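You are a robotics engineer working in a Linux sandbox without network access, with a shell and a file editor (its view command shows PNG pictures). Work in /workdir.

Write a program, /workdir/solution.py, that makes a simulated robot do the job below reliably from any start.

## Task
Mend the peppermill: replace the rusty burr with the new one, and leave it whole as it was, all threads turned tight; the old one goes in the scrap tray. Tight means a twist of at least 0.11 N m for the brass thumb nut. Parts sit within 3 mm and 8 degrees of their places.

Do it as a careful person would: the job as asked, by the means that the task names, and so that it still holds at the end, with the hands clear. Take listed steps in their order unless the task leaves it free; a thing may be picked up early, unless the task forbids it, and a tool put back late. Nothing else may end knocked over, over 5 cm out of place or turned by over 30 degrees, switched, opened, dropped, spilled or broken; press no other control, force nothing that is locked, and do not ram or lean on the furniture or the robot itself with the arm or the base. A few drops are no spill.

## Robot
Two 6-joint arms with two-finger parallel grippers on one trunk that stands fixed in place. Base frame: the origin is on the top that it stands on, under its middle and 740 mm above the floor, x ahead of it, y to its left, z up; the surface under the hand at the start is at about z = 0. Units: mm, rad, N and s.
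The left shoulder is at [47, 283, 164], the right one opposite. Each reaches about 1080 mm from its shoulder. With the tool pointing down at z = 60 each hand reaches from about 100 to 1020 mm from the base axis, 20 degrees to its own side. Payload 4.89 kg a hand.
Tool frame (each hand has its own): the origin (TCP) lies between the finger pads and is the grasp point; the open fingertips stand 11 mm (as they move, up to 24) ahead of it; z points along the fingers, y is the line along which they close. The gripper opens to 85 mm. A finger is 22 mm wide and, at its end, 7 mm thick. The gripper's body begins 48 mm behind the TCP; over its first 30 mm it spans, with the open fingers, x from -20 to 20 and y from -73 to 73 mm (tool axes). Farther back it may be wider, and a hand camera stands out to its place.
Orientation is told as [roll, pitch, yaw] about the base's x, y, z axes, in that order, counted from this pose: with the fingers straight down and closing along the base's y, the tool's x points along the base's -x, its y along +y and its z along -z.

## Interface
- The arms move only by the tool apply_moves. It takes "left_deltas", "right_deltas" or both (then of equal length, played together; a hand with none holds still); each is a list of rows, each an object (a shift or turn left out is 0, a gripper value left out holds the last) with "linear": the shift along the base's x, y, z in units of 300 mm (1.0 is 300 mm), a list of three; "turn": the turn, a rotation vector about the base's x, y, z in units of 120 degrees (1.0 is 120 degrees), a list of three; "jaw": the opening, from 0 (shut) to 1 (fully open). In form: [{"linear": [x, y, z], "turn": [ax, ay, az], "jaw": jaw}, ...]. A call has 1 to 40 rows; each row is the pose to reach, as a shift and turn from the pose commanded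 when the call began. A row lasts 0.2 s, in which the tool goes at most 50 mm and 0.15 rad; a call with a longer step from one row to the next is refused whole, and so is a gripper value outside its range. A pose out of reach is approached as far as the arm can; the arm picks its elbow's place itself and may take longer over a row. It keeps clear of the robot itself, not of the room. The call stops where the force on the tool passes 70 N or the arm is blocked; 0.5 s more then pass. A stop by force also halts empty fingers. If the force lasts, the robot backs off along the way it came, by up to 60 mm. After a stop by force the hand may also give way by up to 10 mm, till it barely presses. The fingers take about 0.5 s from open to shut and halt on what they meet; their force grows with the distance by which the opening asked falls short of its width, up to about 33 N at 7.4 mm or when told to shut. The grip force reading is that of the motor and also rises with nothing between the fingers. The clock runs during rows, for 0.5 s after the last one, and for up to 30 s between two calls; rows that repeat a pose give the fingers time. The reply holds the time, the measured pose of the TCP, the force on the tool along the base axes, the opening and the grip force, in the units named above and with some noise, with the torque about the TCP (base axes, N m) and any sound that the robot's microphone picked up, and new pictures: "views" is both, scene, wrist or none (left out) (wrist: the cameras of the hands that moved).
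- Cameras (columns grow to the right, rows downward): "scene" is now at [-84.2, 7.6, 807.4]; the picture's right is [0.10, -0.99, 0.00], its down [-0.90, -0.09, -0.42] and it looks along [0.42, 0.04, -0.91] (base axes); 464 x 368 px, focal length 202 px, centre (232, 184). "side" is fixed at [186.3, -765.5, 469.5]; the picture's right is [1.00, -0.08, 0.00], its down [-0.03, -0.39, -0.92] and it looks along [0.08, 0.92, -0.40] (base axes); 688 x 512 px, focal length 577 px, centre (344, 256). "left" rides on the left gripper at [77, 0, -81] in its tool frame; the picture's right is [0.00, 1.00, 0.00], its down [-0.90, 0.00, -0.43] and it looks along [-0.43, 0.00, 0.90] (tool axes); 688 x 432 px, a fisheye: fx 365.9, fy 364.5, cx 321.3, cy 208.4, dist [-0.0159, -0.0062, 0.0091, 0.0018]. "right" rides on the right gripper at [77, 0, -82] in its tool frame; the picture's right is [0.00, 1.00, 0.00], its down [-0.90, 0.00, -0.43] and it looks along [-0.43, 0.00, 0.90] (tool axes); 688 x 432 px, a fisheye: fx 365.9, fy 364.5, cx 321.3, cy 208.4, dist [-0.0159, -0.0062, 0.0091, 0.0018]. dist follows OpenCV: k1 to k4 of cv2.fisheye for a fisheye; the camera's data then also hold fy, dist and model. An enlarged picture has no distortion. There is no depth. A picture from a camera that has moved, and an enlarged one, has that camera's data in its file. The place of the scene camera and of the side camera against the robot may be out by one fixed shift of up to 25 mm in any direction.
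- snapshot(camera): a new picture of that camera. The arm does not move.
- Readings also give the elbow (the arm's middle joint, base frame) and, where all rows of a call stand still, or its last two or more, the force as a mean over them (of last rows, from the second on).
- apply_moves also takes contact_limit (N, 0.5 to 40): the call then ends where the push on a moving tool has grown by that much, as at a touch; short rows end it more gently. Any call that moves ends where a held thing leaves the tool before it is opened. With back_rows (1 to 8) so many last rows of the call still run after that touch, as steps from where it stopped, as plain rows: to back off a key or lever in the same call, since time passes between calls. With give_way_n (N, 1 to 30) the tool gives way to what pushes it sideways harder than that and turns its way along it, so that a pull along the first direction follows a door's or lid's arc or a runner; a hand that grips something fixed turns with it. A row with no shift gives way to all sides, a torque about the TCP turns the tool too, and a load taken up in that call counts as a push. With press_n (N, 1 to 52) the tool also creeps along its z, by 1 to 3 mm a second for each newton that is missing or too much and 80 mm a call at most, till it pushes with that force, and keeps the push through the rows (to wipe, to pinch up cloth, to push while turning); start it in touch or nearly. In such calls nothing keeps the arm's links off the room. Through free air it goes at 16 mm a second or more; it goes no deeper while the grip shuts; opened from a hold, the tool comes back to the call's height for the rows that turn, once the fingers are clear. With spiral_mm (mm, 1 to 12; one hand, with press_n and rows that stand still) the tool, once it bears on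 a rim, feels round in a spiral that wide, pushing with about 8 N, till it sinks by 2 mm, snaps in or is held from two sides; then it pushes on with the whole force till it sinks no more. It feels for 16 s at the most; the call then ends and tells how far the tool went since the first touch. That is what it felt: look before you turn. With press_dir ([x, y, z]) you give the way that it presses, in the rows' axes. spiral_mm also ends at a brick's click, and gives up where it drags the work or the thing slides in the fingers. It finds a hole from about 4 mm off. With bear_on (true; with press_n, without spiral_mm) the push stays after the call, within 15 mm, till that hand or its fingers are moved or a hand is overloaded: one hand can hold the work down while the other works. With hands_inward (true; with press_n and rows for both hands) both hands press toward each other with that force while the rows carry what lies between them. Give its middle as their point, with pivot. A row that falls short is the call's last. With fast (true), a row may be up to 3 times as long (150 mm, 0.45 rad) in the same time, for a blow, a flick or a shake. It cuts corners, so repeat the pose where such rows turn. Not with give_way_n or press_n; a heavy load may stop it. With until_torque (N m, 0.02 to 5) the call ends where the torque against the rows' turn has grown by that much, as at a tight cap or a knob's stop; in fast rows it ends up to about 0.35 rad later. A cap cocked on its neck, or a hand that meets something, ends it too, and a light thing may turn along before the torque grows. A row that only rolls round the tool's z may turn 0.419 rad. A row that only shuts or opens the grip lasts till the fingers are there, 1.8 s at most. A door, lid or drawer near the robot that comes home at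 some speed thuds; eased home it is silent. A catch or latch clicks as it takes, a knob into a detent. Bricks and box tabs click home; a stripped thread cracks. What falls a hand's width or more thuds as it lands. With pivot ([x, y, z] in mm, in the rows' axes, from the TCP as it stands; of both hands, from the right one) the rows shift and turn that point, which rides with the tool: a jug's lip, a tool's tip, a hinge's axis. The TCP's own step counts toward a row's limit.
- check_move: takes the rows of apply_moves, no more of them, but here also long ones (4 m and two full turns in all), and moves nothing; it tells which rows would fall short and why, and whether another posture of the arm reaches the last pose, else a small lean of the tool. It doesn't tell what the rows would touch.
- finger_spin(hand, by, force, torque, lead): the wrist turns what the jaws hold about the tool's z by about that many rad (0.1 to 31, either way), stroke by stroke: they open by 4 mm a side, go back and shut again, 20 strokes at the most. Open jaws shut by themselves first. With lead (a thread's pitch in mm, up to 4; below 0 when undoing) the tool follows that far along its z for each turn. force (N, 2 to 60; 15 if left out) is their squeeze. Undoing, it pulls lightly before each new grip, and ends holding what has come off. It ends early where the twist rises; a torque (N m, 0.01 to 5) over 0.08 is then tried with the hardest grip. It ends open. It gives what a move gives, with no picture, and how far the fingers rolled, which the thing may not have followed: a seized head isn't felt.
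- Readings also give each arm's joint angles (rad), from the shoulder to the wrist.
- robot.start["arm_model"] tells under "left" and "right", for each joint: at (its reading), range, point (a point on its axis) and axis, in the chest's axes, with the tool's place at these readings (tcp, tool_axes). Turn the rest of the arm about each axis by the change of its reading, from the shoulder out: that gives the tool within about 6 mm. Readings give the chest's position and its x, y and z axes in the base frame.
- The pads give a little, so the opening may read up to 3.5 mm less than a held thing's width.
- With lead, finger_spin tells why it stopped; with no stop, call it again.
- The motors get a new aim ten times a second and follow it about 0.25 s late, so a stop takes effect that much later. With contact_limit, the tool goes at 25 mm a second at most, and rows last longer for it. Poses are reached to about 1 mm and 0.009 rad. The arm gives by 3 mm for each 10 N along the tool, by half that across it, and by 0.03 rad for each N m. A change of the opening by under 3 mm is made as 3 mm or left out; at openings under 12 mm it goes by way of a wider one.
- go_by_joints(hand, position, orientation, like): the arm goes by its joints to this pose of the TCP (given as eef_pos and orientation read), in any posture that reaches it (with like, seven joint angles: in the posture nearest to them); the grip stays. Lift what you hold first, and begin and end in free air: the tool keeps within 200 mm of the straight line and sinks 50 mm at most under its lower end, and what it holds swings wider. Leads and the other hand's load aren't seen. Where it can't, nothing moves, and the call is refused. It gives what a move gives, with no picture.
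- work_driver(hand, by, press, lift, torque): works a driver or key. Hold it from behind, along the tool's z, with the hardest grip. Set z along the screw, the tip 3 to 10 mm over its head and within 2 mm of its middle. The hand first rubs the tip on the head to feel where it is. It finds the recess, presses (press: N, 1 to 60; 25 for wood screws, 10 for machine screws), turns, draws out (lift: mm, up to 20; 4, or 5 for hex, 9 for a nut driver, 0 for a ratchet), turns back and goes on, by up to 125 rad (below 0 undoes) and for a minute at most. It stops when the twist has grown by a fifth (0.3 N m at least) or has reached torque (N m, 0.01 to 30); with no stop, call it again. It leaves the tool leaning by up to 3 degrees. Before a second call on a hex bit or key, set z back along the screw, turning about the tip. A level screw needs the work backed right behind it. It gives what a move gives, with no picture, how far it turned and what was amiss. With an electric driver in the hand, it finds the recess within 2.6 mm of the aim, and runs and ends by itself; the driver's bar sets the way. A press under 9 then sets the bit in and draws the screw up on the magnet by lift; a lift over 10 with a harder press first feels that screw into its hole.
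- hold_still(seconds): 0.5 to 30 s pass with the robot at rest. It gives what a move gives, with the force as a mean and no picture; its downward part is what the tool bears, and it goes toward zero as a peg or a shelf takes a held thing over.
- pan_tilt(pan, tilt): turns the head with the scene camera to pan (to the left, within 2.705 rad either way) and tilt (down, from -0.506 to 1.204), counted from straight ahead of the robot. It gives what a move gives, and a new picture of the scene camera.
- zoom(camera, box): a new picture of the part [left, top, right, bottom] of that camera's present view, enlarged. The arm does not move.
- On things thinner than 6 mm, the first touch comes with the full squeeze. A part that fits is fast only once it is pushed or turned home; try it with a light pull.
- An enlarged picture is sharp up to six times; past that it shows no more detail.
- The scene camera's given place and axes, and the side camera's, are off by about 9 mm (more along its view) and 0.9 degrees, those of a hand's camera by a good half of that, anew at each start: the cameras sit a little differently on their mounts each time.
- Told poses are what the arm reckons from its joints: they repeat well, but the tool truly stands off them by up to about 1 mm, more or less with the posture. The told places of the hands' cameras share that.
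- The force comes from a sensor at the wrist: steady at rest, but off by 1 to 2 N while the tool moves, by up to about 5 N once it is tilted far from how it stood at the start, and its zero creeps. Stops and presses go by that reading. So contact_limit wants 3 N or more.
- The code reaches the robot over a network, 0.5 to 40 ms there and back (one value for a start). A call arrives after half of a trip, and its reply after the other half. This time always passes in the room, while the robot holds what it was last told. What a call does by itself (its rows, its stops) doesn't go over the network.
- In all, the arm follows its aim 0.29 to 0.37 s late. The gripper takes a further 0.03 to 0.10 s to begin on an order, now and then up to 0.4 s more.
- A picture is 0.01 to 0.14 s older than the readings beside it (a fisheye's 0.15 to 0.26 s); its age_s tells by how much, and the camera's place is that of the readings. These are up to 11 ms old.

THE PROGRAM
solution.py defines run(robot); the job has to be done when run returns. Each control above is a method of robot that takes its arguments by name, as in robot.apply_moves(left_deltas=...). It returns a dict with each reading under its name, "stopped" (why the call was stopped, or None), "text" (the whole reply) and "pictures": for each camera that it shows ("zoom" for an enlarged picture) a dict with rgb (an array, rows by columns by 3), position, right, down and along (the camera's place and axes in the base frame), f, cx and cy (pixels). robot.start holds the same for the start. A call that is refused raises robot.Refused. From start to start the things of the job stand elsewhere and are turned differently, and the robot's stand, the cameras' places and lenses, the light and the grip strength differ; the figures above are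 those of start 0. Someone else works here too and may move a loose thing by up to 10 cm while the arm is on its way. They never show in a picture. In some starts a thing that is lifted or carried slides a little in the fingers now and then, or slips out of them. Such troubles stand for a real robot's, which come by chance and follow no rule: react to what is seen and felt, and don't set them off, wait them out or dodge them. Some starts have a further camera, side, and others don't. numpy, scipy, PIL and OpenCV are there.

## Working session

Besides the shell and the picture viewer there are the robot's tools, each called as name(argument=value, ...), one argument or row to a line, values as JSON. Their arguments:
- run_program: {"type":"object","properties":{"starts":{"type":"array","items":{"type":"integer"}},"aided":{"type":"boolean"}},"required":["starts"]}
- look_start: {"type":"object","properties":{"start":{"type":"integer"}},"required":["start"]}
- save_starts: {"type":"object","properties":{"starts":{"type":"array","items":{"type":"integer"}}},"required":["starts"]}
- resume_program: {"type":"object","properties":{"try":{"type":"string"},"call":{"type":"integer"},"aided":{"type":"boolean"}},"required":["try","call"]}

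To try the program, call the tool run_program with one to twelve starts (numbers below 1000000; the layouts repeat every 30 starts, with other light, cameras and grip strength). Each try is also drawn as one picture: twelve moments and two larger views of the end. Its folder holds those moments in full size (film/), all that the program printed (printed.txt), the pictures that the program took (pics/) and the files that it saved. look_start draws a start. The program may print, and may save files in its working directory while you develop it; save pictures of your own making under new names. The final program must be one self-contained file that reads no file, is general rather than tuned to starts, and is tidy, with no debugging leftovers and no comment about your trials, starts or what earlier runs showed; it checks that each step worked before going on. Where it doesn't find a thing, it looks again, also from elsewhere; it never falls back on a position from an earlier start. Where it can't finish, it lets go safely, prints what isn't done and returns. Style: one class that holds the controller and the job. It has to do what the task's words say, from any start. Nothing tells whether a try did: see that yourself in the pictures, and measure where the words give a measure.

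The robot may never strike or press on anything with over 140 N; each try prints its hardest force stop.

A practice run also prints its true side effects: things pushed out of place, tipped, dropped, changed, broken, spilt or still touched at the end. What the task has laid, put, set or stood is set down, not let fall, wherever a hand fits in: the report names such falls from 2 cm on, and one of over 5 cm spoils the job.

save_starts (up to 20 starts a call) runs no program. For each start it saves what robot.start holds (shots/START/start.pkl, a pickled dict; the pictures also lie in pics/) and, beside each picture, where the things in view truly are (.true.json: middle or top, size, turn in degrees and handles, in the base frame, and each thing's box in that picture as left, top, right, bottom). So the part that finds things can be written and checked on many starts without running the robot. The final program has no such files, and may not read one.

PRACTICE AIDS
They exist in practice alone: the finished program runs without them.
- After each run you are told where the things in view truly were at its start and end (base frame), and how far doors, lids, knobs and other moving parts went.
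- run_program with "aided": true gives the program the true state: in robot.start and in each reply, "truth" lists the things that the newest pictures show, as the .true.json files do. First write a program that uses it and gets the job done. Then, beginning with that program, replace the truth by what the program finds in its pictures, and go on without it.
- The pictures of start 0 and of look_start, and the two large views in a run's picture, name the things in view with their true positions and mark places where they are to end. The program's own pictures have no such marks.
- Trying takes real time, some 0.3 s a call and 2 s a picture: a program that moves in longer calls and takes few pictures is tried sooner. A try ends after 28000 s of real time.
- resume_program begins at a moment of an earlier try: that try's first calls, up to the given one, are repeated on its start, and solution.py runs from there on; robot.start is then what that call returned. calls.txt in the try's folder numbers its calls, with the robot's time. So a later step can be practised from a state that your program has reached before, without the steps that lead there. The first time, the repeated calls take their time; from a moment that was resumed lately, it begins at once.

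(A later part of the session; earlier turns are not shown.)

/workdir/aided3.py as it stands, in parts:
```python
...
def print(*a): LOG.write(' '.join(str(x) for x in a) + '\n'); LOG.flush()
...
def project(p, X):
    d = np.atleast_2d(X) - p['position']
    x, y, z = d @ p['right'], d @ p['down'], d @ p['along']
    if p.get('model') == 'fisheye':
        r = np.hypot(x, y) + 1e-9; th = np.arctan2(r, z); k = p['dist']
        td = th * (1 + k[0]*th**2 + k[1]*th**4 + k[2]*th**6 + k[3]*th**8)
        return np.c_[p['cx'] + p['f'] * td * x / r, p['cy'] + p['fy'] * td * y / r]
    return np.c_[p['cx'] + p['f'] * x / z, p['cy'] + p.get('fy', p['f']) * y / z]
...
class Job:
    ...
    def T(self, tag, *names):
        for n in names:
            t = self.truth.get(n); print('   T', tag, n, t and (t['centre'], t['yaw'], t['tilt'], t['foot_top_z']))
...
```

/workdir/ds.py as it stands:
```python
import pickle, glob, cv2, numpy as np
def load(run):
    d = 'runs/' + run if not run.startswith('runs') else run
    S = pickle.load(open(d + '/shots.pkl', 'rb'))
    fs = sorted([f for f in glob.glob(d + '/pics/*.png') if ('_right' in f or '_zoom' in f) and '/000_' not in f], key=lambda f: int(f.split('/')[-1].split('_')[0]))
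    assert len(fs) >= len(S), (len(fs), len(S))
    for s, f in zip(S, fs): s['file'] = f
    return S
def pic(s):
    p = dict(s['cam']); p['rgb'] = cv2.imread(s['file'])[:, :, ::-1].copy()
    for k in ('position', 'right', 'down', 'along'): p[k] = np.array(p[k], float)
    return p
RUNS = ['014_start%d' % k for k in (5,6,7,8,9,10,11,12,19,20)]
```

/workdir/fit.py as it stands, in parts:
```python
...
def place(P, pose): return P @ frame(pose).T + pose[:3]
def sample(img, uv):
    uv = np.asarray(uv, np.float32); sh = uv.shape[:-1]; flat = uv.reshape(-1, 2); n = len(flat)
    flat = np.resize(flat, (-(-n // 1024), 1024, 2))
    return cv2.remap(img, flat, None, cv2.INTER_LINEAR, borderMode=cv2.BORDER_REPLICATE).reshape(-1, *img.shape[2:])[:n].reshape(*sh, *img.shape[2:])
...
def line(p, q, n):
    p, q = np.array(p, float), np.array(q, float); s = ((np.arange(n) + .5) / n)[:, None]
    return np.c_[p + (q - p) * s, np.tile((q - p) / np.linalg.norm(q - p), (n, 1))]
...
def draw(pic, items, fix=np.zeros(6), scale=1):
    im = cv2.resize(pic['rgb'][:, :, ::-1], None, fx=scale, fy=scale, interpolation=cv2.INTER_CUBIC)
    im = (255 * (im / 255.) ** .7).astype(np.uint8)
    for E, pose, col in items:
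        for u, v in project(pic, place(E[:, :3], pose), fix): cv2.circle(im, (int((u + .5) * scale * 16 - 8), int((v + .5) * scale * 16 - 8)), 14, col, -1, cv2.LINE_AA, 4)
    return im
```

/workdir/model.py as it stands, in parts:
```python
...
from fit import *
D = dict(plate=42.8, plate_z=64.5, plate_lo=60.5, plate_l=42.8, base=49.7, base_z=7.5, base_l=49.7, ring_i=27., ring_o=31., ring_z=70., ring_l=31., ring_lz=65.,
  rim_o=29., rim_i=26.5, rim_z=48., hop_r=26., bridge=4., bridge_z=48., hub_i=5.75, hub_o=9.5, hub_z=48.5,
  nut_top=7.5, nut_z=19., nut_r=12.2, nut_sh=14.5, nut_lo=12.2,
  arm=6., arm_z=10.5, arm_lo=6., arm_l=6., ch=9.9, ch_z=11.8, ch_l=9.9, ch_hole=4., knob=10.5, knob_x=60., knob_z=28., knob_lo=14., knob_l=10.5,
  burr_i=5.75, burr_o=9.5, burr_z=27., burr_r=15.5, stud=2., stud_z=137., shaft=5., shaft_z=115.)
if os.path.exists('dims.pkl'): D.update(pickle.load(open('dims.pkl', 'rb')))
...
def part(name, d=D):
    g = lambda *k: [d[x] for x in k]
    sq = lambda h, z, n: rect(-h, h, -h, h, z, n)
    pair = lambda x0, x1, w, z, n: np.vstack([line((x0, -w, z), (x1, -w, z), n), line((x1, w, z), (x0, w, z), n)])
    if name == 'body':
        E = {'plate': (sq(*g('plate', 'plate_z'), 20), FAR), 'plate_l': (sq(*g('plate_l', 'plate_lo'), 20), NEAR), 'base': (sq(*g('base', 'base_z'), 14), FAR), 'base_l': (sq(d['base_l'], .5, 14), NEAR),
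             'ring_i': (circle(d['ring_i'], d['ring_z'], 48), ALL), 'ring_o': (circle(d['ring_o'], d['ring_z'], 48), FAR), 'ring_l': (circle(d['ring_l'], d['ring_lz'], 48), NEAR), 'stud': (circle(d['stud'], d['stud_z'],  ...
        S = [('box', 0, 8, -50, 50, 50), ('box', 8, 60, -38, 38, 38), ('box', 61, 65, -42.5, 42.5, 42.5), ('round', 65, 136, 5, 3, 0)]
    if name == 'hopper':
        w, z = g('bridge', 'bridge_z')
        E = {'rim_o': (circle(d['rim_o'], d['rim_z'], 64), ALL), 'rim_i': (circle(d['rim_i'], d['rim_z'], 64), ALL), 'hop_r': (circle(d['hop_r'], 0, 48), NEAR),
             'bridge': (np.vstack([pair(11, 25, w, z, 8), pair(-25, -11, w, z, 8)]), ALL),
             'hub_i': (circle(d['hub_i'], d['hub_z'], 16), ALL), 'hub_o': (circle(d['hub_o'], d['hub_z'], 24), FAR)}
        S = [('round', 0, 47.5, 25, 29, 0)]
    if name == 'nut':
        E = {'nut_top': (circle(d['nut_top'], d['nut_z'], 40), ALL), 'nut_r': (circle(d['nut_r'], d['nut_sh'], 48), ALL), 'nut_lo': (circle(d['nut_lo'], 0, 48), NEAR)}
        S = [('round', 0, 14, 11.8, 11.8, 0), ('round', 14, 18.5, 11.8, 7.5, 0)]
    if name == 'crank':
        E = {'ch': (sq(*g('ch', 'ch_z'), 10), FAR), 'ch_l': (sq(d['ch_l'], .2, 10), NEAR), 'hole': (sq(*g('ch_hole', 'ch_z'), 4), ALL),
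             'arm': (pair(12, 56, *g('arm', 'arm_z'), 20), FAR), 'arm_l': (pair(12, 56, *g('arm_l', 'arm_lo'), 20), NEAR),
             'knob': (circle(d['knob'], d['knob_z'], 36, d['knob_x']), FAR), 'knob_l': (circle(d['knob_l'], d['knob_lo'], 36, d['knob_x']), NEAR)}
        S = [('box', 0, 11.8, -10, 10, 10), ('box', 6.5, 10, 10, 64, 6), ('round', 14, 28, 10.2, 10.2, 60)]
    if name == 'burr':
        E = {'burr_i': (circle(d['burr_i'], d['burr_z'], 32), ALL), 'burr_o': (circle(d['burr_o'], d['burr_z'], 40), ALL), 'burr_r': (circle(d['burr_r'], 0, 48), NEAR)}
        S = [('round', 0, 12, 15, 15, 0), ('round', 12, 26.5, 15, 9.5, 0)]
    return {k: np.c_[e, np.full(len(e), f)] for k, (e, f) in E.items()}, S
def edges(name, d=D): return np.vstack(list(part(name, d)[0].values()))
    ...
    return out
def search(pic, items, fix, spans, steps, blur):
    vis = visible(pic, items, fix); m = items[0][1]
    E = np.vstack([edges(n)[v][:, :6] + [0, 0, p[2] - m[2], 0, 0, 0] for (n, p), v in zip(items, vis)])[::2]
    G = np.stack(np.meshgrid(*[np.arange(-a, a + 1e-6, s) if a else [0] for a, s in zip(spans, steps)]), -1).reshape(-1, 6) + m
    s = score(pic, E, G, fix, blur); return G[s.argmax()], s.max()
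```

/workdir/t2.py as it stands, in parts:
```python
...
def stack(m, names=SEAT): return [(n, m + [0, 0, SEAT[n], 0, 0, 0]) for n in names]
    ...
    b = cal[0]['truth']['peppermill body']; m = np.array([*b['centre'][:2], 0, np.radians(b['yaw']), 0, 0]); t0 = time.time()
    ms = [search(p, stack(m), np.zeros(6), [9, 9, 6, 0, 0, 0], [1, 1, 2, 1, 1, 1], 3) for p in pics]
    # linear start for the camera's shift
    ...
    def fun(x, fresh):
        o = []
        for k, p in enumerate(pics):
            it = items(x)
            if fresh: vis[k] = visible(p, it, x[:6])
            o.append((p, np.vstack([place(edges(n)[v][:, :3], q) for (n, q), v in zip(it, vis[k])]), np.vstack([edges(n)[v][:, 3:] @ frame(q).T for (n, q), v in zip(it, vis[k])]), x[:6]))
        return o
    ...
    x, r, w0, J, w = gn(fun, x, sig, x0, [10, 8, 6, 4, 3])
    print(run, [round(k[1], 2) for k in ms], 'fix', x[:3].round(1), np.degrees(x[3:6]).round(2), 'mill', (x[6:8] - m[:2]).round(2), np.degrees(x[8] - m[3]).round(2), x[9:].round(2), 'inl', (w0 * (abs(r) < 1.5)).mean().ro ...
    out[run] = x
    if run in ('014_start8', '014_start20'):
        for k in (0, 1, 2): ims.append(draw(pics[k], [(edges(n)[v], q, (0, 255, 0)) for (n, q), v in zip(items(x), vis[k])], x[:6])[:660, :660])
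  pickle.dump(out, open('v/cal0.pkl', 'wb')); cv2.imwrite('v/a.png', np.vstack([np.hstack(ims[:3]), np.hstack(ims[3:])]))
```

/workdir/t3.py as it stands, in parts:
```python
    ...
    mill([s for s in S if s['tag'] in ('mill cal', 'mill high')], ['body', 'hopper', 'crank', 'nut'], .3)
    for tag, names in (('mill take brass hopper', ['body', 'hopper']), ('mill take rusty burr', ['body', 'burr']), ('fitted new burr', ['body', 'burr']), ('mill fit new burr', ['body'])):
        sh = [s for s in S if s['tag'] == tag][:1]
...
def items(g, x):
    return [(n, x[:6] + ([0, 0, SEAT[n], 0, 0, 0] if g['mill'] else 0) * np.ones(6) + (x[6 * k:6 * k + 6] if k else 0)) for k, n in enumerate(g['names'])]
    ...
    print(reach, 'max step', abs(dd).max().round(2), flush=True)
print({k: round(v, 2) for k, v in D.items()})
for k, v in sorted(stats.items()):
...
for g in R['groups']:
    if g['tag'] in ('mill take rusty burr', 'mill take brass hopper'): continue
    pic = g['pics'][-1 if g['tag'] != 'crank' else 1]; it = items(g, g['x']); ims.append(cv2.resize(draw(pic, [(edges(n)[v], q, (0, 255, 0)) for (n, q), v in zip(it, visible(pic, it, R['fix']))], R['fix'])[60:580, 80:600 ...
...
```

```bash
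cd /workdir; for k in 23 14 24 22; do echo == $k; grep -E "^   H|pregrip|T (before|after) spiral (brass|mill)|T end brass thumb|MOVED" runs/015_start$k/log.txt | tail -n +9 | cut -c1-150 | sed 's/brass //; s/in tool//'; done; grep -E "^(ins|aim|grip)" runs/015_start24/log.txt | tail -8 | cut -c1-120; grep -E "^(ins|aim|grip)" runs/015_start22/log.txt | tail -7 | cut -c1-120
```

```text
== 23
   T pregrip new burr ([284.0, -292.0, 19.0], -73.0, 0, [5.0, 32.0])
   H lifted new burr t 221.2  [ 1.2 -0.2 15.6] tilt 0 yaw -73.0 gap 31.3 z [50.0, 78.0]
   H over mill new burr t 226.7  [ 0.3  0.2 17.8] tilt 0 yaw -6.0 gap 30.9 z [159.0, 186.0]
   T pregrip hopper ([170.0, -109.0, 24.0], -82.0, 0, [0.0, 48.0])
   H lifted hopper t 262.4  [-0.3 -0.4 34.7] tilt 0 yaw -82.0 gap 58.0 z [34.0, 82.0]
   H over mill hopper t 268.4  [-0.7  0.3 34.4] tilt 1 yaw -82.0 gap 58.0 z [131.0, 180.0]
   H aim hopper t 270.4  [-13.   -0.4  30. ] tilt 43 yaw -82.0 gap 58.0 z [125.0, 200.0]
   T before spiral hopper ([298.0, -13.0, 162.0], -82.0, 51, [125.0, 200.0])
   T after spiral hopper ([296.0, -11.0, 158.0], -82.0, 49, [121.0, 196.0])
   MOVED mill crank [180.2  69.9   0. ] [185.  41.   0.] at height 120  t 320.9 -81.0
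   T pregrip mill crank ([166.0, 23.0, 15.0], -101.0, 0, [0.0, 30.0])
   H lifted mill crank t 340.1  [51.9 13.2 59. ] tilt 0 yaw -114.0 gap 0.0 z [0.0, 30.0]
   T pregrip mill crank ([175.0, 17.0, 15.0], -114.0, 0, [0.0, 30.0])
   H lifted mill crank t 363.9  [31.8 -3.  65.5] tilt 0 yaw -114.0 gap 0.0 z [0.0, 30.0]
   T pregrip mill crank ([176.0, 14.0, 15.0], -114.0, 0, [0.0, 30.0])
   H lifted mill crank t 386.2  [29.9 -0.5 12.9] tilt 0 yaw -114.0 gap 19.9 z [44.0, 74.0]
   H over mill mill crank t 392.9  [30.1 -0.1 12.8] tilt 0 yaw -81.0 gap 19.9 z [162.0, 192.0]
   H aim mill crank t 395.0  [30.3 -0.  12.7] tilt 0 yaw -81.0 gap 19.9 z [140.0, 170.0]
   T before spiral mill crank ([307.0, -57.0, 140.0], -81.0, 0, [125.0, 156.0])
   T after spiral mill crank ([306.0, -57.0, 130.0], -81.0, 0, [115.0, 145.0])
   T pregrip thumb nut ([290.0, 131.0, 10.0], -35.0, 0, [0.0, 19.0])
   H lifted thumb nut t 423.4  [-1.   0.3 18.8] tilt 0 yaw -35.0 gap 24.4 z [45.0, 64.0]
   H over mill thumb nut t 429.6  [-0.1 -0.6 18. ] tilt 0 yaw -35.0 gap 24.4 z [162.0, 181.0]
   H aim thumb nut t 431.8  [-0.7  0.1 20. ] tilt 0 yaw -36.0 gap 23.9 z [141.0, 160.0]
   T end thumb nut ([375.0, 11.0, 13.0], 82.0, 90, [-5.0, 30.0])
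== 14
   T pregrip new burr ([276.0, -285.0, 19.0], -82.0, 0, [5.0, 32.0])
   H lifted new burr t 225.8  [ 0.2  0.3 60.5] tilt 0 yaw -79.0 gap 0.0 z [5.0, 32.0]
   T pregrip new burr ([275.0, -285.0, 19.0], -79.0, 0, [5.0, 32.0])
   H lifted new burr t 245.6  [-0.3 -0.1 16. ] tilt 0 yaw -79.0 gap 31.6 z [49.0, 77.0]
   H over mill new burr t 251.8  [ 0.7  0.5 15.5] tilt 0 yaw -55.0 gap 31.6 z [161.0, 188.0]
   T pregrip hopper ([310.0, 189.0, 24.0], -124.0, 0, [0.0, 48.0])
   H lifted hopper t 283.1  [ 0.5  0.  24.4] tilt 0 yaw -124.0 gap 58.0 z [45.0, 93.0]
   H over mill hopper t 289.6  [-0.2  0.3 28.6] tilt 0 yaw -129.0 gap 57.5 z [137.0, 186.0]
   H aim hopper t 291.6  [ 0.2 -0.2 28.2] tilt 0 yaw -129.0 gap 57.5 z [140.0, 188.0]
   T before spiral hopper ([341.0, 39.0, 89.0], -129.0, 0, [65.0, 113.0])
   T after spiral hopper ([341.0, 37.0, 90.0], -130.0, 0, [66.0, 114.0])
   MOVED mill crank [270.5 -99.8   0. ] [ 254. -124.    0.] at height 120  t 330.3 -125.0
   T pregrip mill crank ([254.0, -124.0, 15.0], -125.0, 0, [0.0, 30.0])
   H lifted mill crank t 348.4  [29.4 -0.4 12.2] tilt 0 yaw -124.0 gap 20.0 z [46.0, 76.0]
   H over mill mill crank t 356.1  [29.8 -0.4 12.1] tilt 0 yaw -123.0 gap 20.0 z [161.0, 192.0]
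   H aim mill crank t 358.3  [29.2 -0.3 12.2] tilt 0 yaw -123.0 gap 20.0 z [140.0, 171.0]
   T before spiral mill crank ([325.0, 13.0, 141.0], -124.0, 0, [126.0, 156.0])
   T after spiral mill crank ([324.0, 12.0, 130.0], -124.0, 0, [115.0, 145.0])
   T pregrip thumb nut ([190.0, 0.0, 10.0], -111.0, 0, [0.0, 19.0])
   H lifted thumb nut t 386.3  [-0.6  0.2 19. ] tilt 0 yaw -111.0 gap 24.4 z [44.0, 63.0]
   H over mill thumb nut t 392.6  [-0.5 -0.4 18.6] tilt 0 yaw -111.0 gap 24.4 z [162.0, 181.0]
   H aim thumb nut t 394.7  [-0.5 -0.4 19.2] tilt 0 yaw -111.0 gap 24.4 z [141.0, 160.0]
   T end thumb nut ([341.0, 38.0, 143.0], -111.0, 0, [133.0, 152.0])
== 24
   T pregrip new burr ([233.0, -274.0, 19.0], -84.0, 0, [5.0, 32.0])
   H lifted new burr t 239.1  [ 2.1  0.3 16.8] tilt 0 yaw -84.0 gap 31.9 z [50.0, 77.0]
   H over mill new burr t 244.4  [ 1.9  0.5 16.7] tilt 0 yaw -29.0 gap 31.9 z [161.0, 188.0]
   T pregrip hopper ([120.0, 100.0, 24.0], -86.0, 0, [0.0, 48.0])
   H lifted hopper t 283.6  [-0.4  0.5 23.8] tilt 0 yaw -86.0 gap 58.0 z [45.0, 93.0]
   H over mill hopper t 289.7  [ 0.1 -0.1 24.3] tilt 0 yaw -86.0 gap 58.0 z [142.0, 191.0]
   H aim hopper t 291.8  [-0.  -0.3 24.1] tilt 0 yaw -86.0 gap 58.0 z [144.0, 192.0]
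   MOVED mill crank [ 130. -150.    0.] [ 133. -180.    0.] at height 120  t 309.7 -86.0
   T pregrip mill crank ([133.0, -180.0, 15.0], -86.0, 0, [0.0, 30.0])
   H lifted mill crank t 326.1  [30.6  0.  13.6] tilt 0 yaw -86.0 gap 19.9 z [45.0, 75.0]
   H over mill mill crank t 332.6  [31.3 -0.7 13.7] tilt 0 yaw -84.0 gap 19.9 z [162.0, 192.0]
   H aim mill crank t 334.9  [31.3 -0.4 13.4] tilt 0 yaw -84.0 gap 19.9 z [139.0, 169.0]
   T before spiral mill crank ([220.0, -51.0, 140.0], -84.0, 0, [125.0, 155.0])
   T after spiral mill crank ([219.0, -51.0, 130.0], -85.0, 0, [115.0, 145.0])
   T pregrip thumb nut ([260.0, 131.0, 10.0], -39.0, 0, [0.0, 19.0])
   H lifted thumb nut t 386.6  [-0.8 -0.5 18.4] tilt 0 yaw -39.0 gap 23.9 z [45.0, 64.0]
   H over mill thumb nut t 392.9  [-1.3 -0.  18.2] tilt 0 yaw -39.0 gap 23.9 z [163.0, 182.0]
   H aim thumb nut t 395.2  [-0.7  0.  17.9] tilt 0 yaw -39.0 gap 23.9 z [143.0, 162.0]
   T end thumb nut ([352.0, -97.0, 16.0], -1.0, 49, [-3.0, 34.0])
== 22
   T pregrip new burr ([223.0, -324.0, 19.0], -72.0, 0, [5.0, 32.0])
   H lifted new burr t 227.0  [ 0.8  0.  16.2] tilt 0 yaw -72.0 gap 31.2 z [50.0, 77.0]
   H over mill new burr t 233.6  [ 1.5 -0.5 16.3] tilt 0 yaw 43.0 gap 31.2 z [161.0, 188.0]
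   T pregrip hopper ([211.0, -101.0, 24.0], -35.0, 0, [0.0, 48.0])
   H lifted hopper t 268.5  [ 0.3 -0.3 23.9] tilt 0 yaw -35.0 gap 58.1 z [45.0, 93.0]
   H over mill hopper t 274.6  [ 0.6 -0.4 23.4] tilt 0 yaw -35.0 gap 58.1 z [142.0, 191.0]
   H aim hopper t 276.6  [ 0.7  0.  23.5] tilt 0 yaw -35.0 gap 58.1 z [143.0, 192.0]
   MOVED mill crank [259.7 169.9   0. ] [284. 153.   0.] at height 120  t 295.1 -35.0
   T pregrip mill crank ([284.0, 153.0, 15.0], -35.0, 0, [0.0, 30.0])
   H lifted mill crank t 310.8  [29.5 -0.7 12.4] tilt 0 yaw -35.0 gap 19.9 z [45.0, 75.0]
   H over mill mill crank t 317.1  [29.4 -0.7 15. ] tilt 4 yaw -35.0 gap 19.7 z [157.0, 193.0]
   H aim mill crank t 319.3  [29.8 -0.6 14.8] tilt 4 yaw -35.0 gap 19.7 z [135.0, 171.0]
   T before spiral mill crank ([189.0, 31.0, 150.0], -35.0, 3, [132.0, 167.0])
   T after spiral mill crank ([189.0, 30.0, 128.0], -35.0, 3, [111.0, 146.0])
   MOVED thumb nut [ 100.4 -100.     0. ] [ 65. -28.   0.] at height 49  t 339.6 42.0
   T pregrip thumb nut ([65.0, -28.0, 10.0], 42.0, 0, [0.0, 19.0])
   H lifted thumb nut t 357.3  [-0.4 -0.1 22.6] tilt 0 yaw 42.0 gap 24.5 z [45.0, 64.0]
   H over mill thumb nut t 363.1  [ 0.7 -0.1 23.2] tilt 1 yaw 42.0 gap 24.5 z [157.0, 177.0]
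   H aim thumb nut t 365.2  [ 0.  -0.1 22.8] tilt 1 yaw 42.0 gap 24.5 z [137.0, 156.0]
   T end thumb nut ([241.0, 71.0, 14.0], 42.0, 27, [-1.0, 29.0])
grip t 381.6 [260.0, 130.5, 27.8] [-0.002, 0.0, 1.658] F [-0.04, 0.02, 0.39] M [-0.02, -0.03, 0.02] gap 23.9 22.6 
aim t 396.4 [217.0, -19.7, 170.5] [0.0, 0.0, 1.658] F [-0.3, 0.5, -0.2] M [-0.08, -0.07, 0.02] gap 23.9 22.8 
ins t 397.8 [217.1, -19.7, 164.5] [0.0, 0.0, 1.658] F [0.1, 0.2, 0.5] M [-0.03, -0.04, 0.03] gap 23.9 22.8 stopped in ro
ins t 403.2 [218.4, -19.7, 164.7] [0.0, 0.0, 1.658] F [0.0, 0.0, 0.7] M [-0.03, -0.02, 0.02] gap 23.9 23.0 stopped in ro
ins t 406.4 [217.7, -19.3, 164.7] [0.0, 0.0, 1.658] F [-0.1, 0.2, 0.7] M [0.01, -0.05, 0.03] gap 23.9 22.7 stopped in ro
ins t 409.7 [217.7, -20.0, 164.5] [0.0, 0.0, 1.658] F [-0.3, 0.4, 0.9] M [-0.1, -0.05, 0.02] gap 23.9 22.7 stopped in ro
ins t 415.0 [218.6, -18.7, 164.4] [0.0, 0.0, 1.658] F [-0.2, 0.2, 0.5] M [-0.03, -0.05, 0.04] gap 23.9 23.2 stopped in r
ins t 420.4 [218.3, -19.1, 164.4] [0.0, 0.0, 1.658] F [0.0, 0.4, 0.4] M [-0.03, -0.06, 0.03] gap 23.9 22.7 stopped in ro
aim t 366.3 [164.2, 47.9, 170.1] [-0.002, 0.002, 2.531] F [-0.8, -0.2, 0.1] M [0.02, -0.11, -0.01] gap 24.5 24.7 
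ins t 367.6 [163.4, 48.0, 165.7] [-0.002, 0.0, 2.531] F [-1.4, 0.4, 1.0] M [-0.04, -0.04, 0.0] gap 24.5 25.2 stopped in 
ins t 370.5 [165.0, 47.8, 169.8] [0.005, 0.005, 2.531] F [-0.5, 0.1, 1.0] M [0.01, -0.12, -0.03] gap 24.5 24.7 stopped i
ins t 375.7 [164.4, 48.4, 169.3] [0.0, -0.002, 2.531] F [-1.8, -0.4, 0.4] M [0.03, -0.09, 0.0] gap 24.5 24.5 stopped in 
ins t 381.0 [165.5, 48.1, 169.8] [-0.003, 0.0, 2.532] F [-0.7, 0.1, 1.1] M [0.01, -0.08, 0.0] gap 24.5 24.8 stopped in r
ins t 384.1 [165.9, 49.4, 169.8] [0.009, 0.002, 2.532] F [-0.9, -0.2, 1.1] M [0.04, -0.12, 0.0] gap 24.5 24.6 stopped in
ins t 389.2 [164.9, 49.9, 169.7] [0.004, -0.005, 2.533] F [-0.6, 0.0, 1.4] M [0.01, -0.11, 0.01] gap 24.5 25.1 stopped i
```

```bash
cd /workdir; python3 - <<'E'
s=open('ds.py').read().replace("RUNS = ['014_start%d' % k for k in (5,6,7,8,9,10,11,12,19,20)]", "OLD = ['014_start%d' % k for k in (5,6,7,8,9,10,11,12,19,20)]\nRUNS = ['015_start%d' % k for k in (13,14,15,16,17,18,21,22,23,24)]")
open('ds.py','w').write(s)
s=open('model.py').read()
s=s.replace("('box', 61, 65, -42.5, 42.5, 42.5)", "('box', 61, 63.5, -42, 42, 42)").replace("('box', 0, 8, -50, 50, 50)", "('box', 1, 7, -49.3, 49.3, 49.3)").replace("('box', 0, 11.8, -10, 10, 10)", "('box', 1, 11.2, -9.4, 9.4, 9.4)").replace("('box', 6.5, 10, 10, 64, 6)", "('box', 7, 9.5, 10, 64, 5.8)").replace("('round', 14, 28, 10.2, 10.2, 60)", "('round', 17, 26.5, 10.2, 10.2, 60)")
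s=s.replace("nut_sh=14.5","nut_sh=15.").replace("nut_top=7.5","nut_top=7.9").replace("arm_z=10.5","arm_z=10.").replace("knob_lo=14.","knob_lo=16.").replace("burr_i=5.75, burr_o=9.5","burr_i=5.4, burr_o=9.").replace("ring_i=27.","ring_i=26.6").replace("rim_i=26.5","rim_i=26.3").replace("rim_o=29.","rim_o=28.9")
open('model.py','w').write(s)
s=open('t2.py').read()
a=s.index('def search'); b=s.index('def gn'); s=s[:a]+s[b:]
s=s.replace("edges(n)[v][:, 3:] @","edges(n)[v][:, 3:6] @").replace("'014_start8', '014_start20'","'015_start13', '015_start24'").replace("[9, 9, 6, 0, 0, 0]","[12, 12, 12, 0, 0, 0]").replace("[1, 1, 2, 1, 1, 1], 3)","[1.5, 1.5, 3, 1, 1, 1], 4)").replace("[round(k[1], 2) for k in ms]","np.array([k[1] for k in ms]).round(2)").replace("x[9:].round(2), ","")
s=s.replace("    out[run] = x\n","""    out[run] = x
    e = [s for s in S if s['tag'] == 'early'][0]; pe = ds.pic(e); mm = items(x)[0][1]
    print('     early', (search(pe, stack(mm), x[:6], [3, 3, 0, 0, 0, 0], [.1, .1, 1, 1, 1, 1], 1)[0] - mm)[:2].round(1), 'late', (search(pics[1], stack(mm), x[:6], [3, 3, 0, 0, 0, 0], [.1, .1, 1, 1, 1, 1], 1)[0] - mm)[:2].round(1))
""")
open('t2.py','w').write(s)
s=open('t3.py').read().replace("('mill take brass hopper', ['body', 'hopper']),", "('mill take brass hopper', ['body', 'hopper']), ('fitted brass hopper', ['body', 'hopper']),").replace("'mill take rusty burr', 'mill take brass hopper')","'mill take rusty burr', 'mill take brass hopper', 'fitted brass hopper')").replace("[:1]\n","[:1]\n        if sh and sh[0]['truth']['brass hopper']['foot_top_z'][0] != 65 and 'hopper' in names: continue\n").replace("print({k: round(v, 2)","print({k: round(float(v), 2)")
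open('t3.py','w').write(s)
E
python3 t2.py; python3 t3.py
```

```text
015_start13 [0.47 0.47 0.41 0.46 0.44] fix [ 3.1 -2.6  7.4] [ 0.15 -0.15  0.21] mill [-0.25 -0.24] 0.22 inl 0.71 2.4
     early [ 1.  -1.4] late [-0.1  0.1]
015_start14 [0.45 0.41 0.42 0.41 0.44] fix [-0.4 -2.  -1.8] [-0.07  0.31  0.08] mill [-0.09  0.59] -0.18 inl 0.75 2.2
     early [ 2.  -2.1] late [ 0.  -0.1]
015_start15 [0.46 0.45 0.45 0.45 0.47] fix [ -1.3  -1.  -13.2] [-0.29  0.03  0.31] mill [ 0.42 -0.14] -0.42 inl 0.75 2.2
     early [ 0.9 -1. ] late [0.1 0.1]
015_start16 [0.48 0.46 0.43 0.39 0.44] fix [ 3.9 -0.7 -0.9] [-0.27  0.09 -0.27] mill [-0.17 -0.04] -0.27 inl 0.78 2.2
     early [ 2.  -2.2] late [0.  0.1]
015_start17 [0.45 0.45 0.46 0.45 0.44] fix [-1.5  3.7  4. ] [0.02 0.08 0.04] mill [-0.29  0.33] -0.09 inl 0.67 2.2
     early [ 0.5 -0.9] late [0.2 0.1]
015_start18 [0.46 0.41 0.44 0.42 0.41] fix [ 0.6  2.9 -3.7] [ 0.44 -0.18 -0.13] mill [ 0.09 -0.7 ] 0.37 inl 0.71 2.2
     early [ 1.1 -2. ] late [0.2 0.2]
015_start21 [0.48 0.46 0.44 0.4  0.45] fix [11.4  2.4  4.6] [0.35 0.21 0.39] mill [-0.46 -0.41] -0.62 inl 0.72 2.2
     early [ 2.5 -1.1] late [0.  0.2]
015_start22 [0.47 0.45 0.45 0.41 0.45] fix [ 2.5  5.4 -3.4] [-0.12 -0.1  -0.28] mill [-0.13 -0.19] -0.01 inl 0.74 2.3
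     early [ 1.6 -0.8] late [0.  0.1]
015_start23 [0.46 0.44 0.48 0.42 0.42] fix [2.7 4.  1.4] [ 0.   -0.    0.43] mill [-0.22  0.38] 0.22 inl 0.77 2.2
     early [ 0.6 -0.9] late [0.  0.1]
015_start24 [0.46 0.41 0.45 0.44 0.41] fix [ 0.  -1.8 -6.4] [-0.64  0.58 -0.3 ] mill [ 0.35 -0.77] -0.55 inl 0.71 2.2
     early [ 1.1 -1.3] late [0.1 0.1]
8 max step 2.12
6 max step 0.34
5 max step 0.31
4 max step 0.12
4 max step 0.29
3 max step 0.14
3 max step 0.27
{'plate': 42.98, 'plate_z': 63.64, 'plate_lo': 62.36, 'plate_l': 43.27, 'base': 49.79, 'base_z': 8.23, 'base_l': 50.29, 'ring_i': 26.59, 'ring_o': 31.11, 'ring_z': 70.49, 'ring_l': 30.8, 'ring_lz': 67.85, 'rim_o': 28.86, 'rim_i': 26.28, 'rim_z': 48.0, 'hop_r': 25.47, 'bridge': 4.1, 'bridge_z': 47.07, 'hub_i': 5.6, 'hub_o': 9.57, 'hub_z': 47.92, 'nut_top': 7.97, 'nut_z': 19.0, 'nut_r': 12.58, 'nut_sh': 15.14, 'nut_lo': 12.35, 'arm': 5.99, 'arm_z': 9.62, 'arm_lo': 6.49, 'arm_l': 6.02, 'ch': 9.82, 'ch_z': 12.0, 'ch_l': 9.71, 'ch_hole': 3.73, 'knob': 10.84, 'knob_x': 60.11, 'knob_z': 27.76, 'knob_lo': 16.45, 'knob_l': 10.95, 'burr_i': 5.22, 'burr_o': 8.99, 'burr_z': 27.0, 'burr_r': 15.19, 'stud': 2.8, 'stud_z': 137.0, 'shaft': 5.0, 'shaft_z': 115.0}
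arm 1512 w 0.98 inl 0.78 mad 0.43 | arm_l 991 w 0.98 inl 0.84 mad 0.39 | base 872 w 0.96 inl 0.86 mad 0.32 | base_l 1175 w 0.99 inl 0.96 mad 0.20 | bridge 2205 w 0.99 inl 0.90 mad 0.29 | burr_i 1405 w 0.96 inl 0.81 mad 0.40 | burr_o 1855 w 0.97 inl 0.80 mad 0.39 | burr_r 974 w 0.78 inl 0.44 mad 0.86 | ch 801 w 0.98 inl 0.80 mad 0.32 | ch_l 826 w 0.99 inl 0.70 mad 0.65 | hole 384 w 1.00 inl 0.86 mad 0.37 | hop_r 1742 w 0.98 inl 0.48 mad 1.02 | hub_i 675 w 0.99 inl 0.64 mad 0.79 | hub_o 537 w 0.95 inl 0.65 mad 0.61 | knob 1443 w 0.95 inl 0.81 mad 0.38 | knob_l 1131 w 0.95 inl 0.82 mad 0.35 | nut_lo 1668 w 1.00 inl 0.74 mad 0.60 | nut_r 3696 w 0.98 inl 0.68 mad 0.68 | nut_top 3080 w 0.96 inl 0.63 mad 0.77 | plate 4461 w 0.93 inl 0.83 mad 0.23 | plate_l 1924 w 0.94 inl 0.73 mad 0.35 | rim_i 5527 w 0.95 inl 0.85 mad 0.33 | rim_o 5679 w 0.98 inl 0.79 mad 0.50 | ring_i 2658 w 0.98 inl 0.75 mad 0.53 | ring_l 1542 w 1.00 inl 0.41 mad 1.15 | ring_o 1444 w 1.00 inl 0.86 mad 0.41 | stud 382 w 0.96 inl 0.57 mad 0.81 | 
015_start13 [ 2.9 -2.5  7.5] [ 0.17 -0.1   0.24] [(0.0, 0.0, 0.2), (0.1, 0.0, -0.2), (0.5, -0.4, -0.1), (0.2, -0.1, 0.1), (0.6, -0.3, -0.1), (0.2, -0.1, -0.1), (0.4, -0.3, 0.3), (0.2, 0.5, -0.4), (0.8, -0.0, 0.1), (0.2, 0.3, 0.0)]
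015_start14 [-0.1 -1.5 -1.8] [0.1  0.24 0.07] [(0.0, 0.0, -0.0), (-0.0, -0.0, -0.2), (-0.3, -0.5, -0.1), (-0.1, -0.2, 0.1), (0.1, -0.2, 0.2), (0.1, -0.2, -0.0), (-0.3, 0.4, 0.3), (-0.6, 0.4, -0.3), (-0.4, 1.1, 0.2), (-0.4, 0.5, 0.0)]
015_start15 [ -0.9  -0.8 -13. ] [-0.2  -0.04  0.31] [(0.0, 0.0, 0.0), (-0.4, -0.1, -0.1), (-0.2, 0.1, -0.1), (-0.2, 0.2, 0.1), (-0.1, 0.3, -0.1), (-0.1, -0.1, -0.0), (0.6, 0.2, 0.1), (0.0, 0.3, -0.1), (0.1, 1.3, 0.2), (0.5, 0.3, 0.2)]
015_start16 [ 4.1 -0.5 -0.7] [-0.17  0.05 -0.3 ] [(0.0, 0.0, 0.0), (0.1, 0.0, -0.1), (-0.1, -0.1, -0.0), (-0.2, 0.1, 0.0), (-0.3, 0.4, -0.2), (-0.1, 0.1, 0.0), (-0.3, 0.1, 0.2), (-0.2, -0.2, -0.1), (-0.1, 0.6, 0.2), (-0.1, 0.0, 0.2)]
015_start17 [-1.4  3.9  4. ] [0.07 0.02 0.02] [(0.0, 0.0, 0.2), (-0.0, -0.0, -0.2), (-0.2, 0.3, -0.0), (-0.0, 0.0, 0.1), (-0.3, 0.8, -0.1), (-0.1, 0.8, 0.0), (0.2, -0.2, -0.0), (-0.4, -0.7, 0.1), (0.4, -0.1, -0.1), (-0.0, -0.1, 0.2)]
015_start18 [ 0.8  2.8 -3.5] [ 0.45 -0.23 -0.16] [(0.0, 0.0, -0.1), (-0.4, 0.1, -0.3), (-0.6, 0.0, -0.0), (-0.5, 0.0, 0.0), (-0.9, -0.1, 0.8)]
015_start21 [11.3  2.7  5. ] [0.49 0.26 0.39] [(0.0, 0.0, -0.0), (0.1, 0.3, -0.2), (-0.1, 1.6, -0.0), (-0.1, 0.2, 0.1), (-0.2, 0.5, 0.0), (0.0, -0.1, -0.1), (0.2, 0.3, 0.2), (-0.7, -0.5, -0.2), (-0.1, 0.1, 0.2), (-1.0, 0.2, 0.3)]
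015_start22 [ 2.7  5.7 -3.3] [-0.01 -0.13 -0.29] [(0.0, 0.0, -0.1), (-0.2, 0.0, -0.0), (-0.2, -0.1, -0.0), (-0.2, -0.0, -0.0), (-0.7, 0.1, -0.0), (-0.4, 0.3, -0.1), (0.4, -0.0, 0.2), (-0.6, -0.1, -0.2), (-1.1, 0.3, 0.0), (-0.3, -0.3, 0.2)]
015_start23 [2.8 4.  1.4] [ 0.03 -0.03  0.4 ] [(0.0, 0.0, 0.2), (-0.2, 0.0, -0.2), (-0.1, 0.1, 0.1), (-0.1, 0.4, -0.3), (-0.3, -0.1, 0.0), (-0.1, -0.1, 0.5), (-0.1, -0.4, -0.3), (0.2, -0.0, 0.3)]
015_start24 [-0.1 -2.1 -5.9] [-0.64  0.62 -0.34] [(0.0, 0.0, -0.2), (-0.1, 0.3, -0.2), (-0.1, 0.6, -0.0), (0.0, 0.2, 0.1), (-0.5, 1.2, 0.1), (0.0, 0.5, -0.0), (0.1, -0.7, 0.0), (0.4, -0.5, -0.1), (0.7, -0.1, -0.0), (0.0, -0.1, 0.4)]
```

View /workdir/v/a.png

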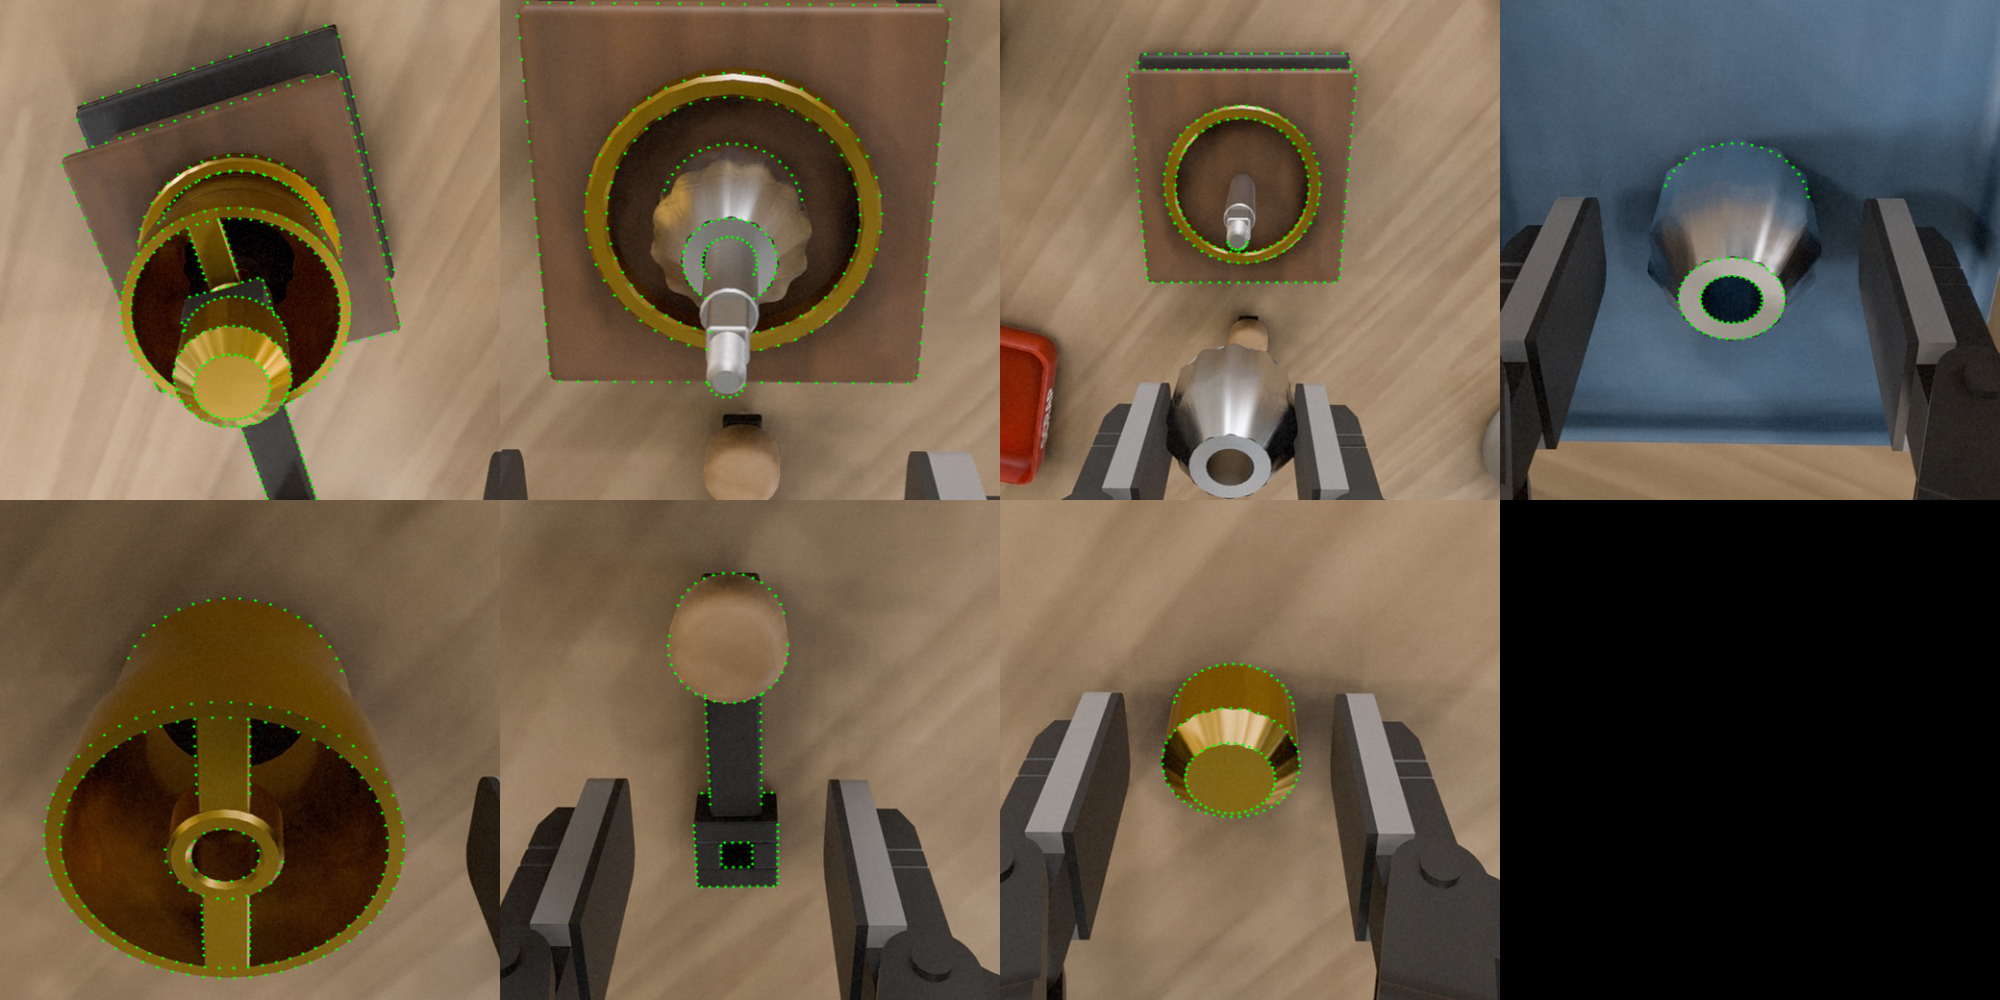

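```bash
cd /workdir; cp v/dims_new.pkl dims.pkl; cat > t4.py <<'E'
import ds, pickle
from model import *
cal = pickle.load(open('v/cal1.pkl','rb')); ims=[]
np.set_printoptions(precision=2, suppress=True, linewidth=200)
for run in ds.RUNS:
    S = ds.load(run); sv = [s for s in S if s['tag']=='survey']; T = sv[-1]['truth']; fix = cal[run]; P=[ds.pic(s) for s in sv]
    x,y = np.meshgrid(np.arange(100,500,5.),np.arange(-450,400,5.)); G=np.stack([x,y,0*x],-1)
    def col(p, X, tab):
        c = np.median(sample(np.log(p['rgb'].astype(np.float32)+14), project(p, np.array(X,float), fix)).reshape(-1,3),0)-tab
        return np.array([c.mean(), c[0]-c[1], c[2]-c[1]])
    tabs=[np.median(sample(np.log(p['rgb'].astype(np.float32)+14), project(p,G,fix)).reshape(-1,3),0) for p in P]
    ring=lambda c,r,z:[(c[0]+r*np.cos(a),c[1]+r*np.sin(a),z) for a in np.arange(0,6.28,.3)]
    L=T['peppermill leaflet']; a=np.radians(L['yaw']+90); lp=np.array([*L['centre'][:2],0,a,0,0])
    out=[np.exp(tabs[1])-14, col(P[0],ring(T['blue spares tray']['centre'],38,5),tabs[0]), col(P[2],ring(T['scrap tray']['centre'],35,5),tabs[2]), col(P[1],place(np.array([(-92,y,8.) for y in range(-200,200,10)]),lp),tabs[1]), col(P[1],ring(T['peppermill body']['centre'],5,146),tabs[1])]
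    for tag,name,z in (('held rusty burr','rusty burr',0),('pregrip new burr','new burr',0)):
        s=[s for s in S if s['tag']==tag]
        if s:
            s=s[-1]; t=s['truth'][name]; out.append(col(ds.pic(s), ring(t['centre'],7.2,t['foot_top_z'][1]), tabs[1]))
    print(run[-2:], *out)
    if run[-2:] in ('13','22','17'):
        E=np.vstack([line((-96,-210,0),(-96,210,0),40),line((-96,210,0),(39,210,265),30),line((39,210,265),(39,-210,265),40),line((39,-210,265),(-96,-210,0),30)])
        ims.append(np.hstack([draw(p,[(E,lp,(0,255,0))],fix) for p in P]))
cv2.imwrite('v/a.png',np.vstack(ims))
import json,glob
for k in range(30):
    st=pickle.load(open(f'shots/{k}/start.pkl','rb')); T={}
    for f in glob.glob(f'shots/{k}/pics/*.true.json'):
        j=json.load(open(f)); j=j if isinstance(j,list) else j.get('things',j)
        for t in j: T[t['name']]=t
    g=lambda n:np.array(T[n]['centre'][:2]).astype(int) if n in T else None
    print(k, np.array(st['right_eef_pos']).astype(int), np.array(st['left_eef_pos']).astype(int), g('peppermill body'), g('scrap tray'), g('new burr'), g('peppermill leaflet'), end=' | ' if k%2==0 else '\n')
E
python3 t4.py
```

```text
13 [157.12 122.91  87.56] [-0.26 -0.44  0.5 ] [-0.94  1.01 -0.38] [ 0.14 -0.15  0.18] [-0.63  0.1  -1.42] [-1.04  0.29 -0.14] [ 0.29 -0.17  0.23]
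14 [122.56 103.3   79.44] [-0.35 -0.48  0.5 ] [-1.13  1.13 -0.38] [ 0.07 -0.16  0.18] [-0.55  0.13 -1.31] [-0.99  0.29 -0.18] [ 0.63 -0.18  0.23]
15 [120.19  90.6   68.55] [-0.26 -0.51  0.44] [-1.05  1.17 -0.34] [ 0.16 -0.14  0.14] [-0.62  0.1  -1.13] [-0.77  0.25 -0.09] [-0.15 -0.17  0.16]
16 [115.58  88.8   63.19] [-0.37 -0.51  0.49] [-0.98  1.08 -0.22] [ 0.26 -0.16  0.19] [-0.56  0.1  -1.29] [-0.79  0.24 -0.05] [ 0.32 -0.19  0.21]
17 [119.78  97.9   78.04] [-0.17 -0.46  0.43] [-1.01  1.09 -0.14] [ 0.15 -0.15  0.17] [-0.23  0.07 -0.76] [-0.79  0.25 -0.04] [-0.31 -0.2   0.21]
18 [129.03  94.32  62.53] [-0.24 -0.47  0.49] [-1.05  1.07 -0.24] [ 0.03 -0.11  0.15] [-0.34  0.08 -1.07] [-0.89  0.28 -0.17] [ 0.61 -0.18  0.26]
21 [140.99 114.    89.78] [-0.3  -0.44  0.42] [-1.19  1.15 -0.5 ] [ 0.07 -0.14  0.15] [-0.8   0.14 -1.33] [-0.87  0.26 -0.09] [ 0.5  -0.14  0.17]
22 [138.25 109.58  86.71] [-0.31 -0.51  0.44] [-0.93  1.1  -0.21] [ 0.24 -0.16  0.15] [-0.71  0.11 -1.08] [-0.74  0.24 -0.06] [-0.5  -0.18  0.16]
23 [130.91  98.73  69.21] [-0.34 -0.5   0.5 ] [-1.04  1.04 -0.42] [ 0.1  -0.13  0.15] [-0.51  0.1  -1.37] [-0.92  0.28 -0.08] [ 0.23 -0.17  0.19]
24 [112.56  91.1   71.1 ] [-0.3  -0.49  0.46] [-0.96  1.12 -0.21] [ 0.18 -0.15  0.16] [-0.6   0.1  -1.01] [-0.54  0.24 -0.04] [-0.18 -0.18  0.17]
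0 [ 506 -241  385] [576 234 373] [276  10] None [ 212 -262] [461  65] | 1 [ 450 -151  404] [549 390 349] [424  99] [483 291] [ 320 -334] [619 -12]
2 [ 480 -289  380] [464  97 376] [302 -63] None [ 186 -277] [480  50] | 3 [ 484 -284  310] [554  84 350] [233 -52] None [ 142 -248] [454 140]
4 [ 365 -509  395] [474 -12 391] [ 362 -202] [364 186] [ 302 -407] [ 567 -105] | 5 [388  29 330] [466 460 361] [211 100] [222 345] [ 229 -177] [445  55]
6 [ 551 -355  321] [467  82 402] [264 -86] None [ 199 -269] [504 171] | 7 [ 598 -375  328] [517 217 371] [296 -23] None [ 246 -329] [493 -78]
8 [ 457 -129  400] [581 253 332] [296  33] None [ 275 -259] [521  33] | 9 [557 -64 349] [444 402 347] [241  90] [247 336] [ 184 -276] [470  83]
10 [ 451 -581  329] [469 -67 404] [ 268 -164] None [ 234 -333] [ 477 -104] | 11 [ 629 -465  304] [614 193 310] [ 464 -109] [423 323] [ 376 -336] [630   0]
12 [ 565 -201  320] [501 252 399] [395  34] [304 317] [ 304 -289] [601   4] | 13 [ 488 -275  391] [515 220 401] [285  -1] [402 269] [ 251 -347] [ 542 -105]
14 [ 541 -148  345] [497 260 319] [341  38] [290 325] [ 276 -285] [556 -15] | 15 [ 542 -141  368] [503 247 393] [227  40] None [ 229 -313] [506  12]
16 [ 521 -207  379] [528 187 316] [280  -9] [340 219] [ 380 -233] [ 603 -122] | 17 [ 441 -347  376] [560  24 341] [277 -77] None [ 203 -376] [465   6]
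18 [ 602 -426  361] [469  70 397] [393 -78] [258 121] [ 336 -405] [ 577 -108] | 19 [468 -77 374] [520 354 319] [152  67] None [ 206 -333] [452 -42]
20 [559 -36 343] [401 391 402] [234 101] None [ 207 -283] [445  45] | 21 [559 -42 325] [576 459 312] [236  93] None [ 251 -244] [551 131]
22 [ 532 -176  310] [607 348 313] [164  48] [317 292] [ 223 -324] [435 -79] | 23 [ 478 -292  372] [528 188 324] [301 -27] [332 259] [ 284 -292] [489 -90]
24 [ 497 -259  361] [463 102 391] [217 -21] None [ 233 -274] [464   2] | 25 [ 635 -329  305] [530 184 327] [324  -7] [334 287] [ 190 -291] [533  44]
26 [ 512 -228  377] [529 185 384] [221 -10] None [ 272 -221] [487 -15] | 27 [ 460 -114  382] [610 452 371] [283  65] None [ 221 -292] [471  55]
28 [ 418 -536  328] [388 -23 364] [ 317 -179] None [ 253 -389] [504  -8] | 29 [ 556 -333  392] [521 207 306] [295 -28] [226 321] [ 234 -287] [514 -96]
```

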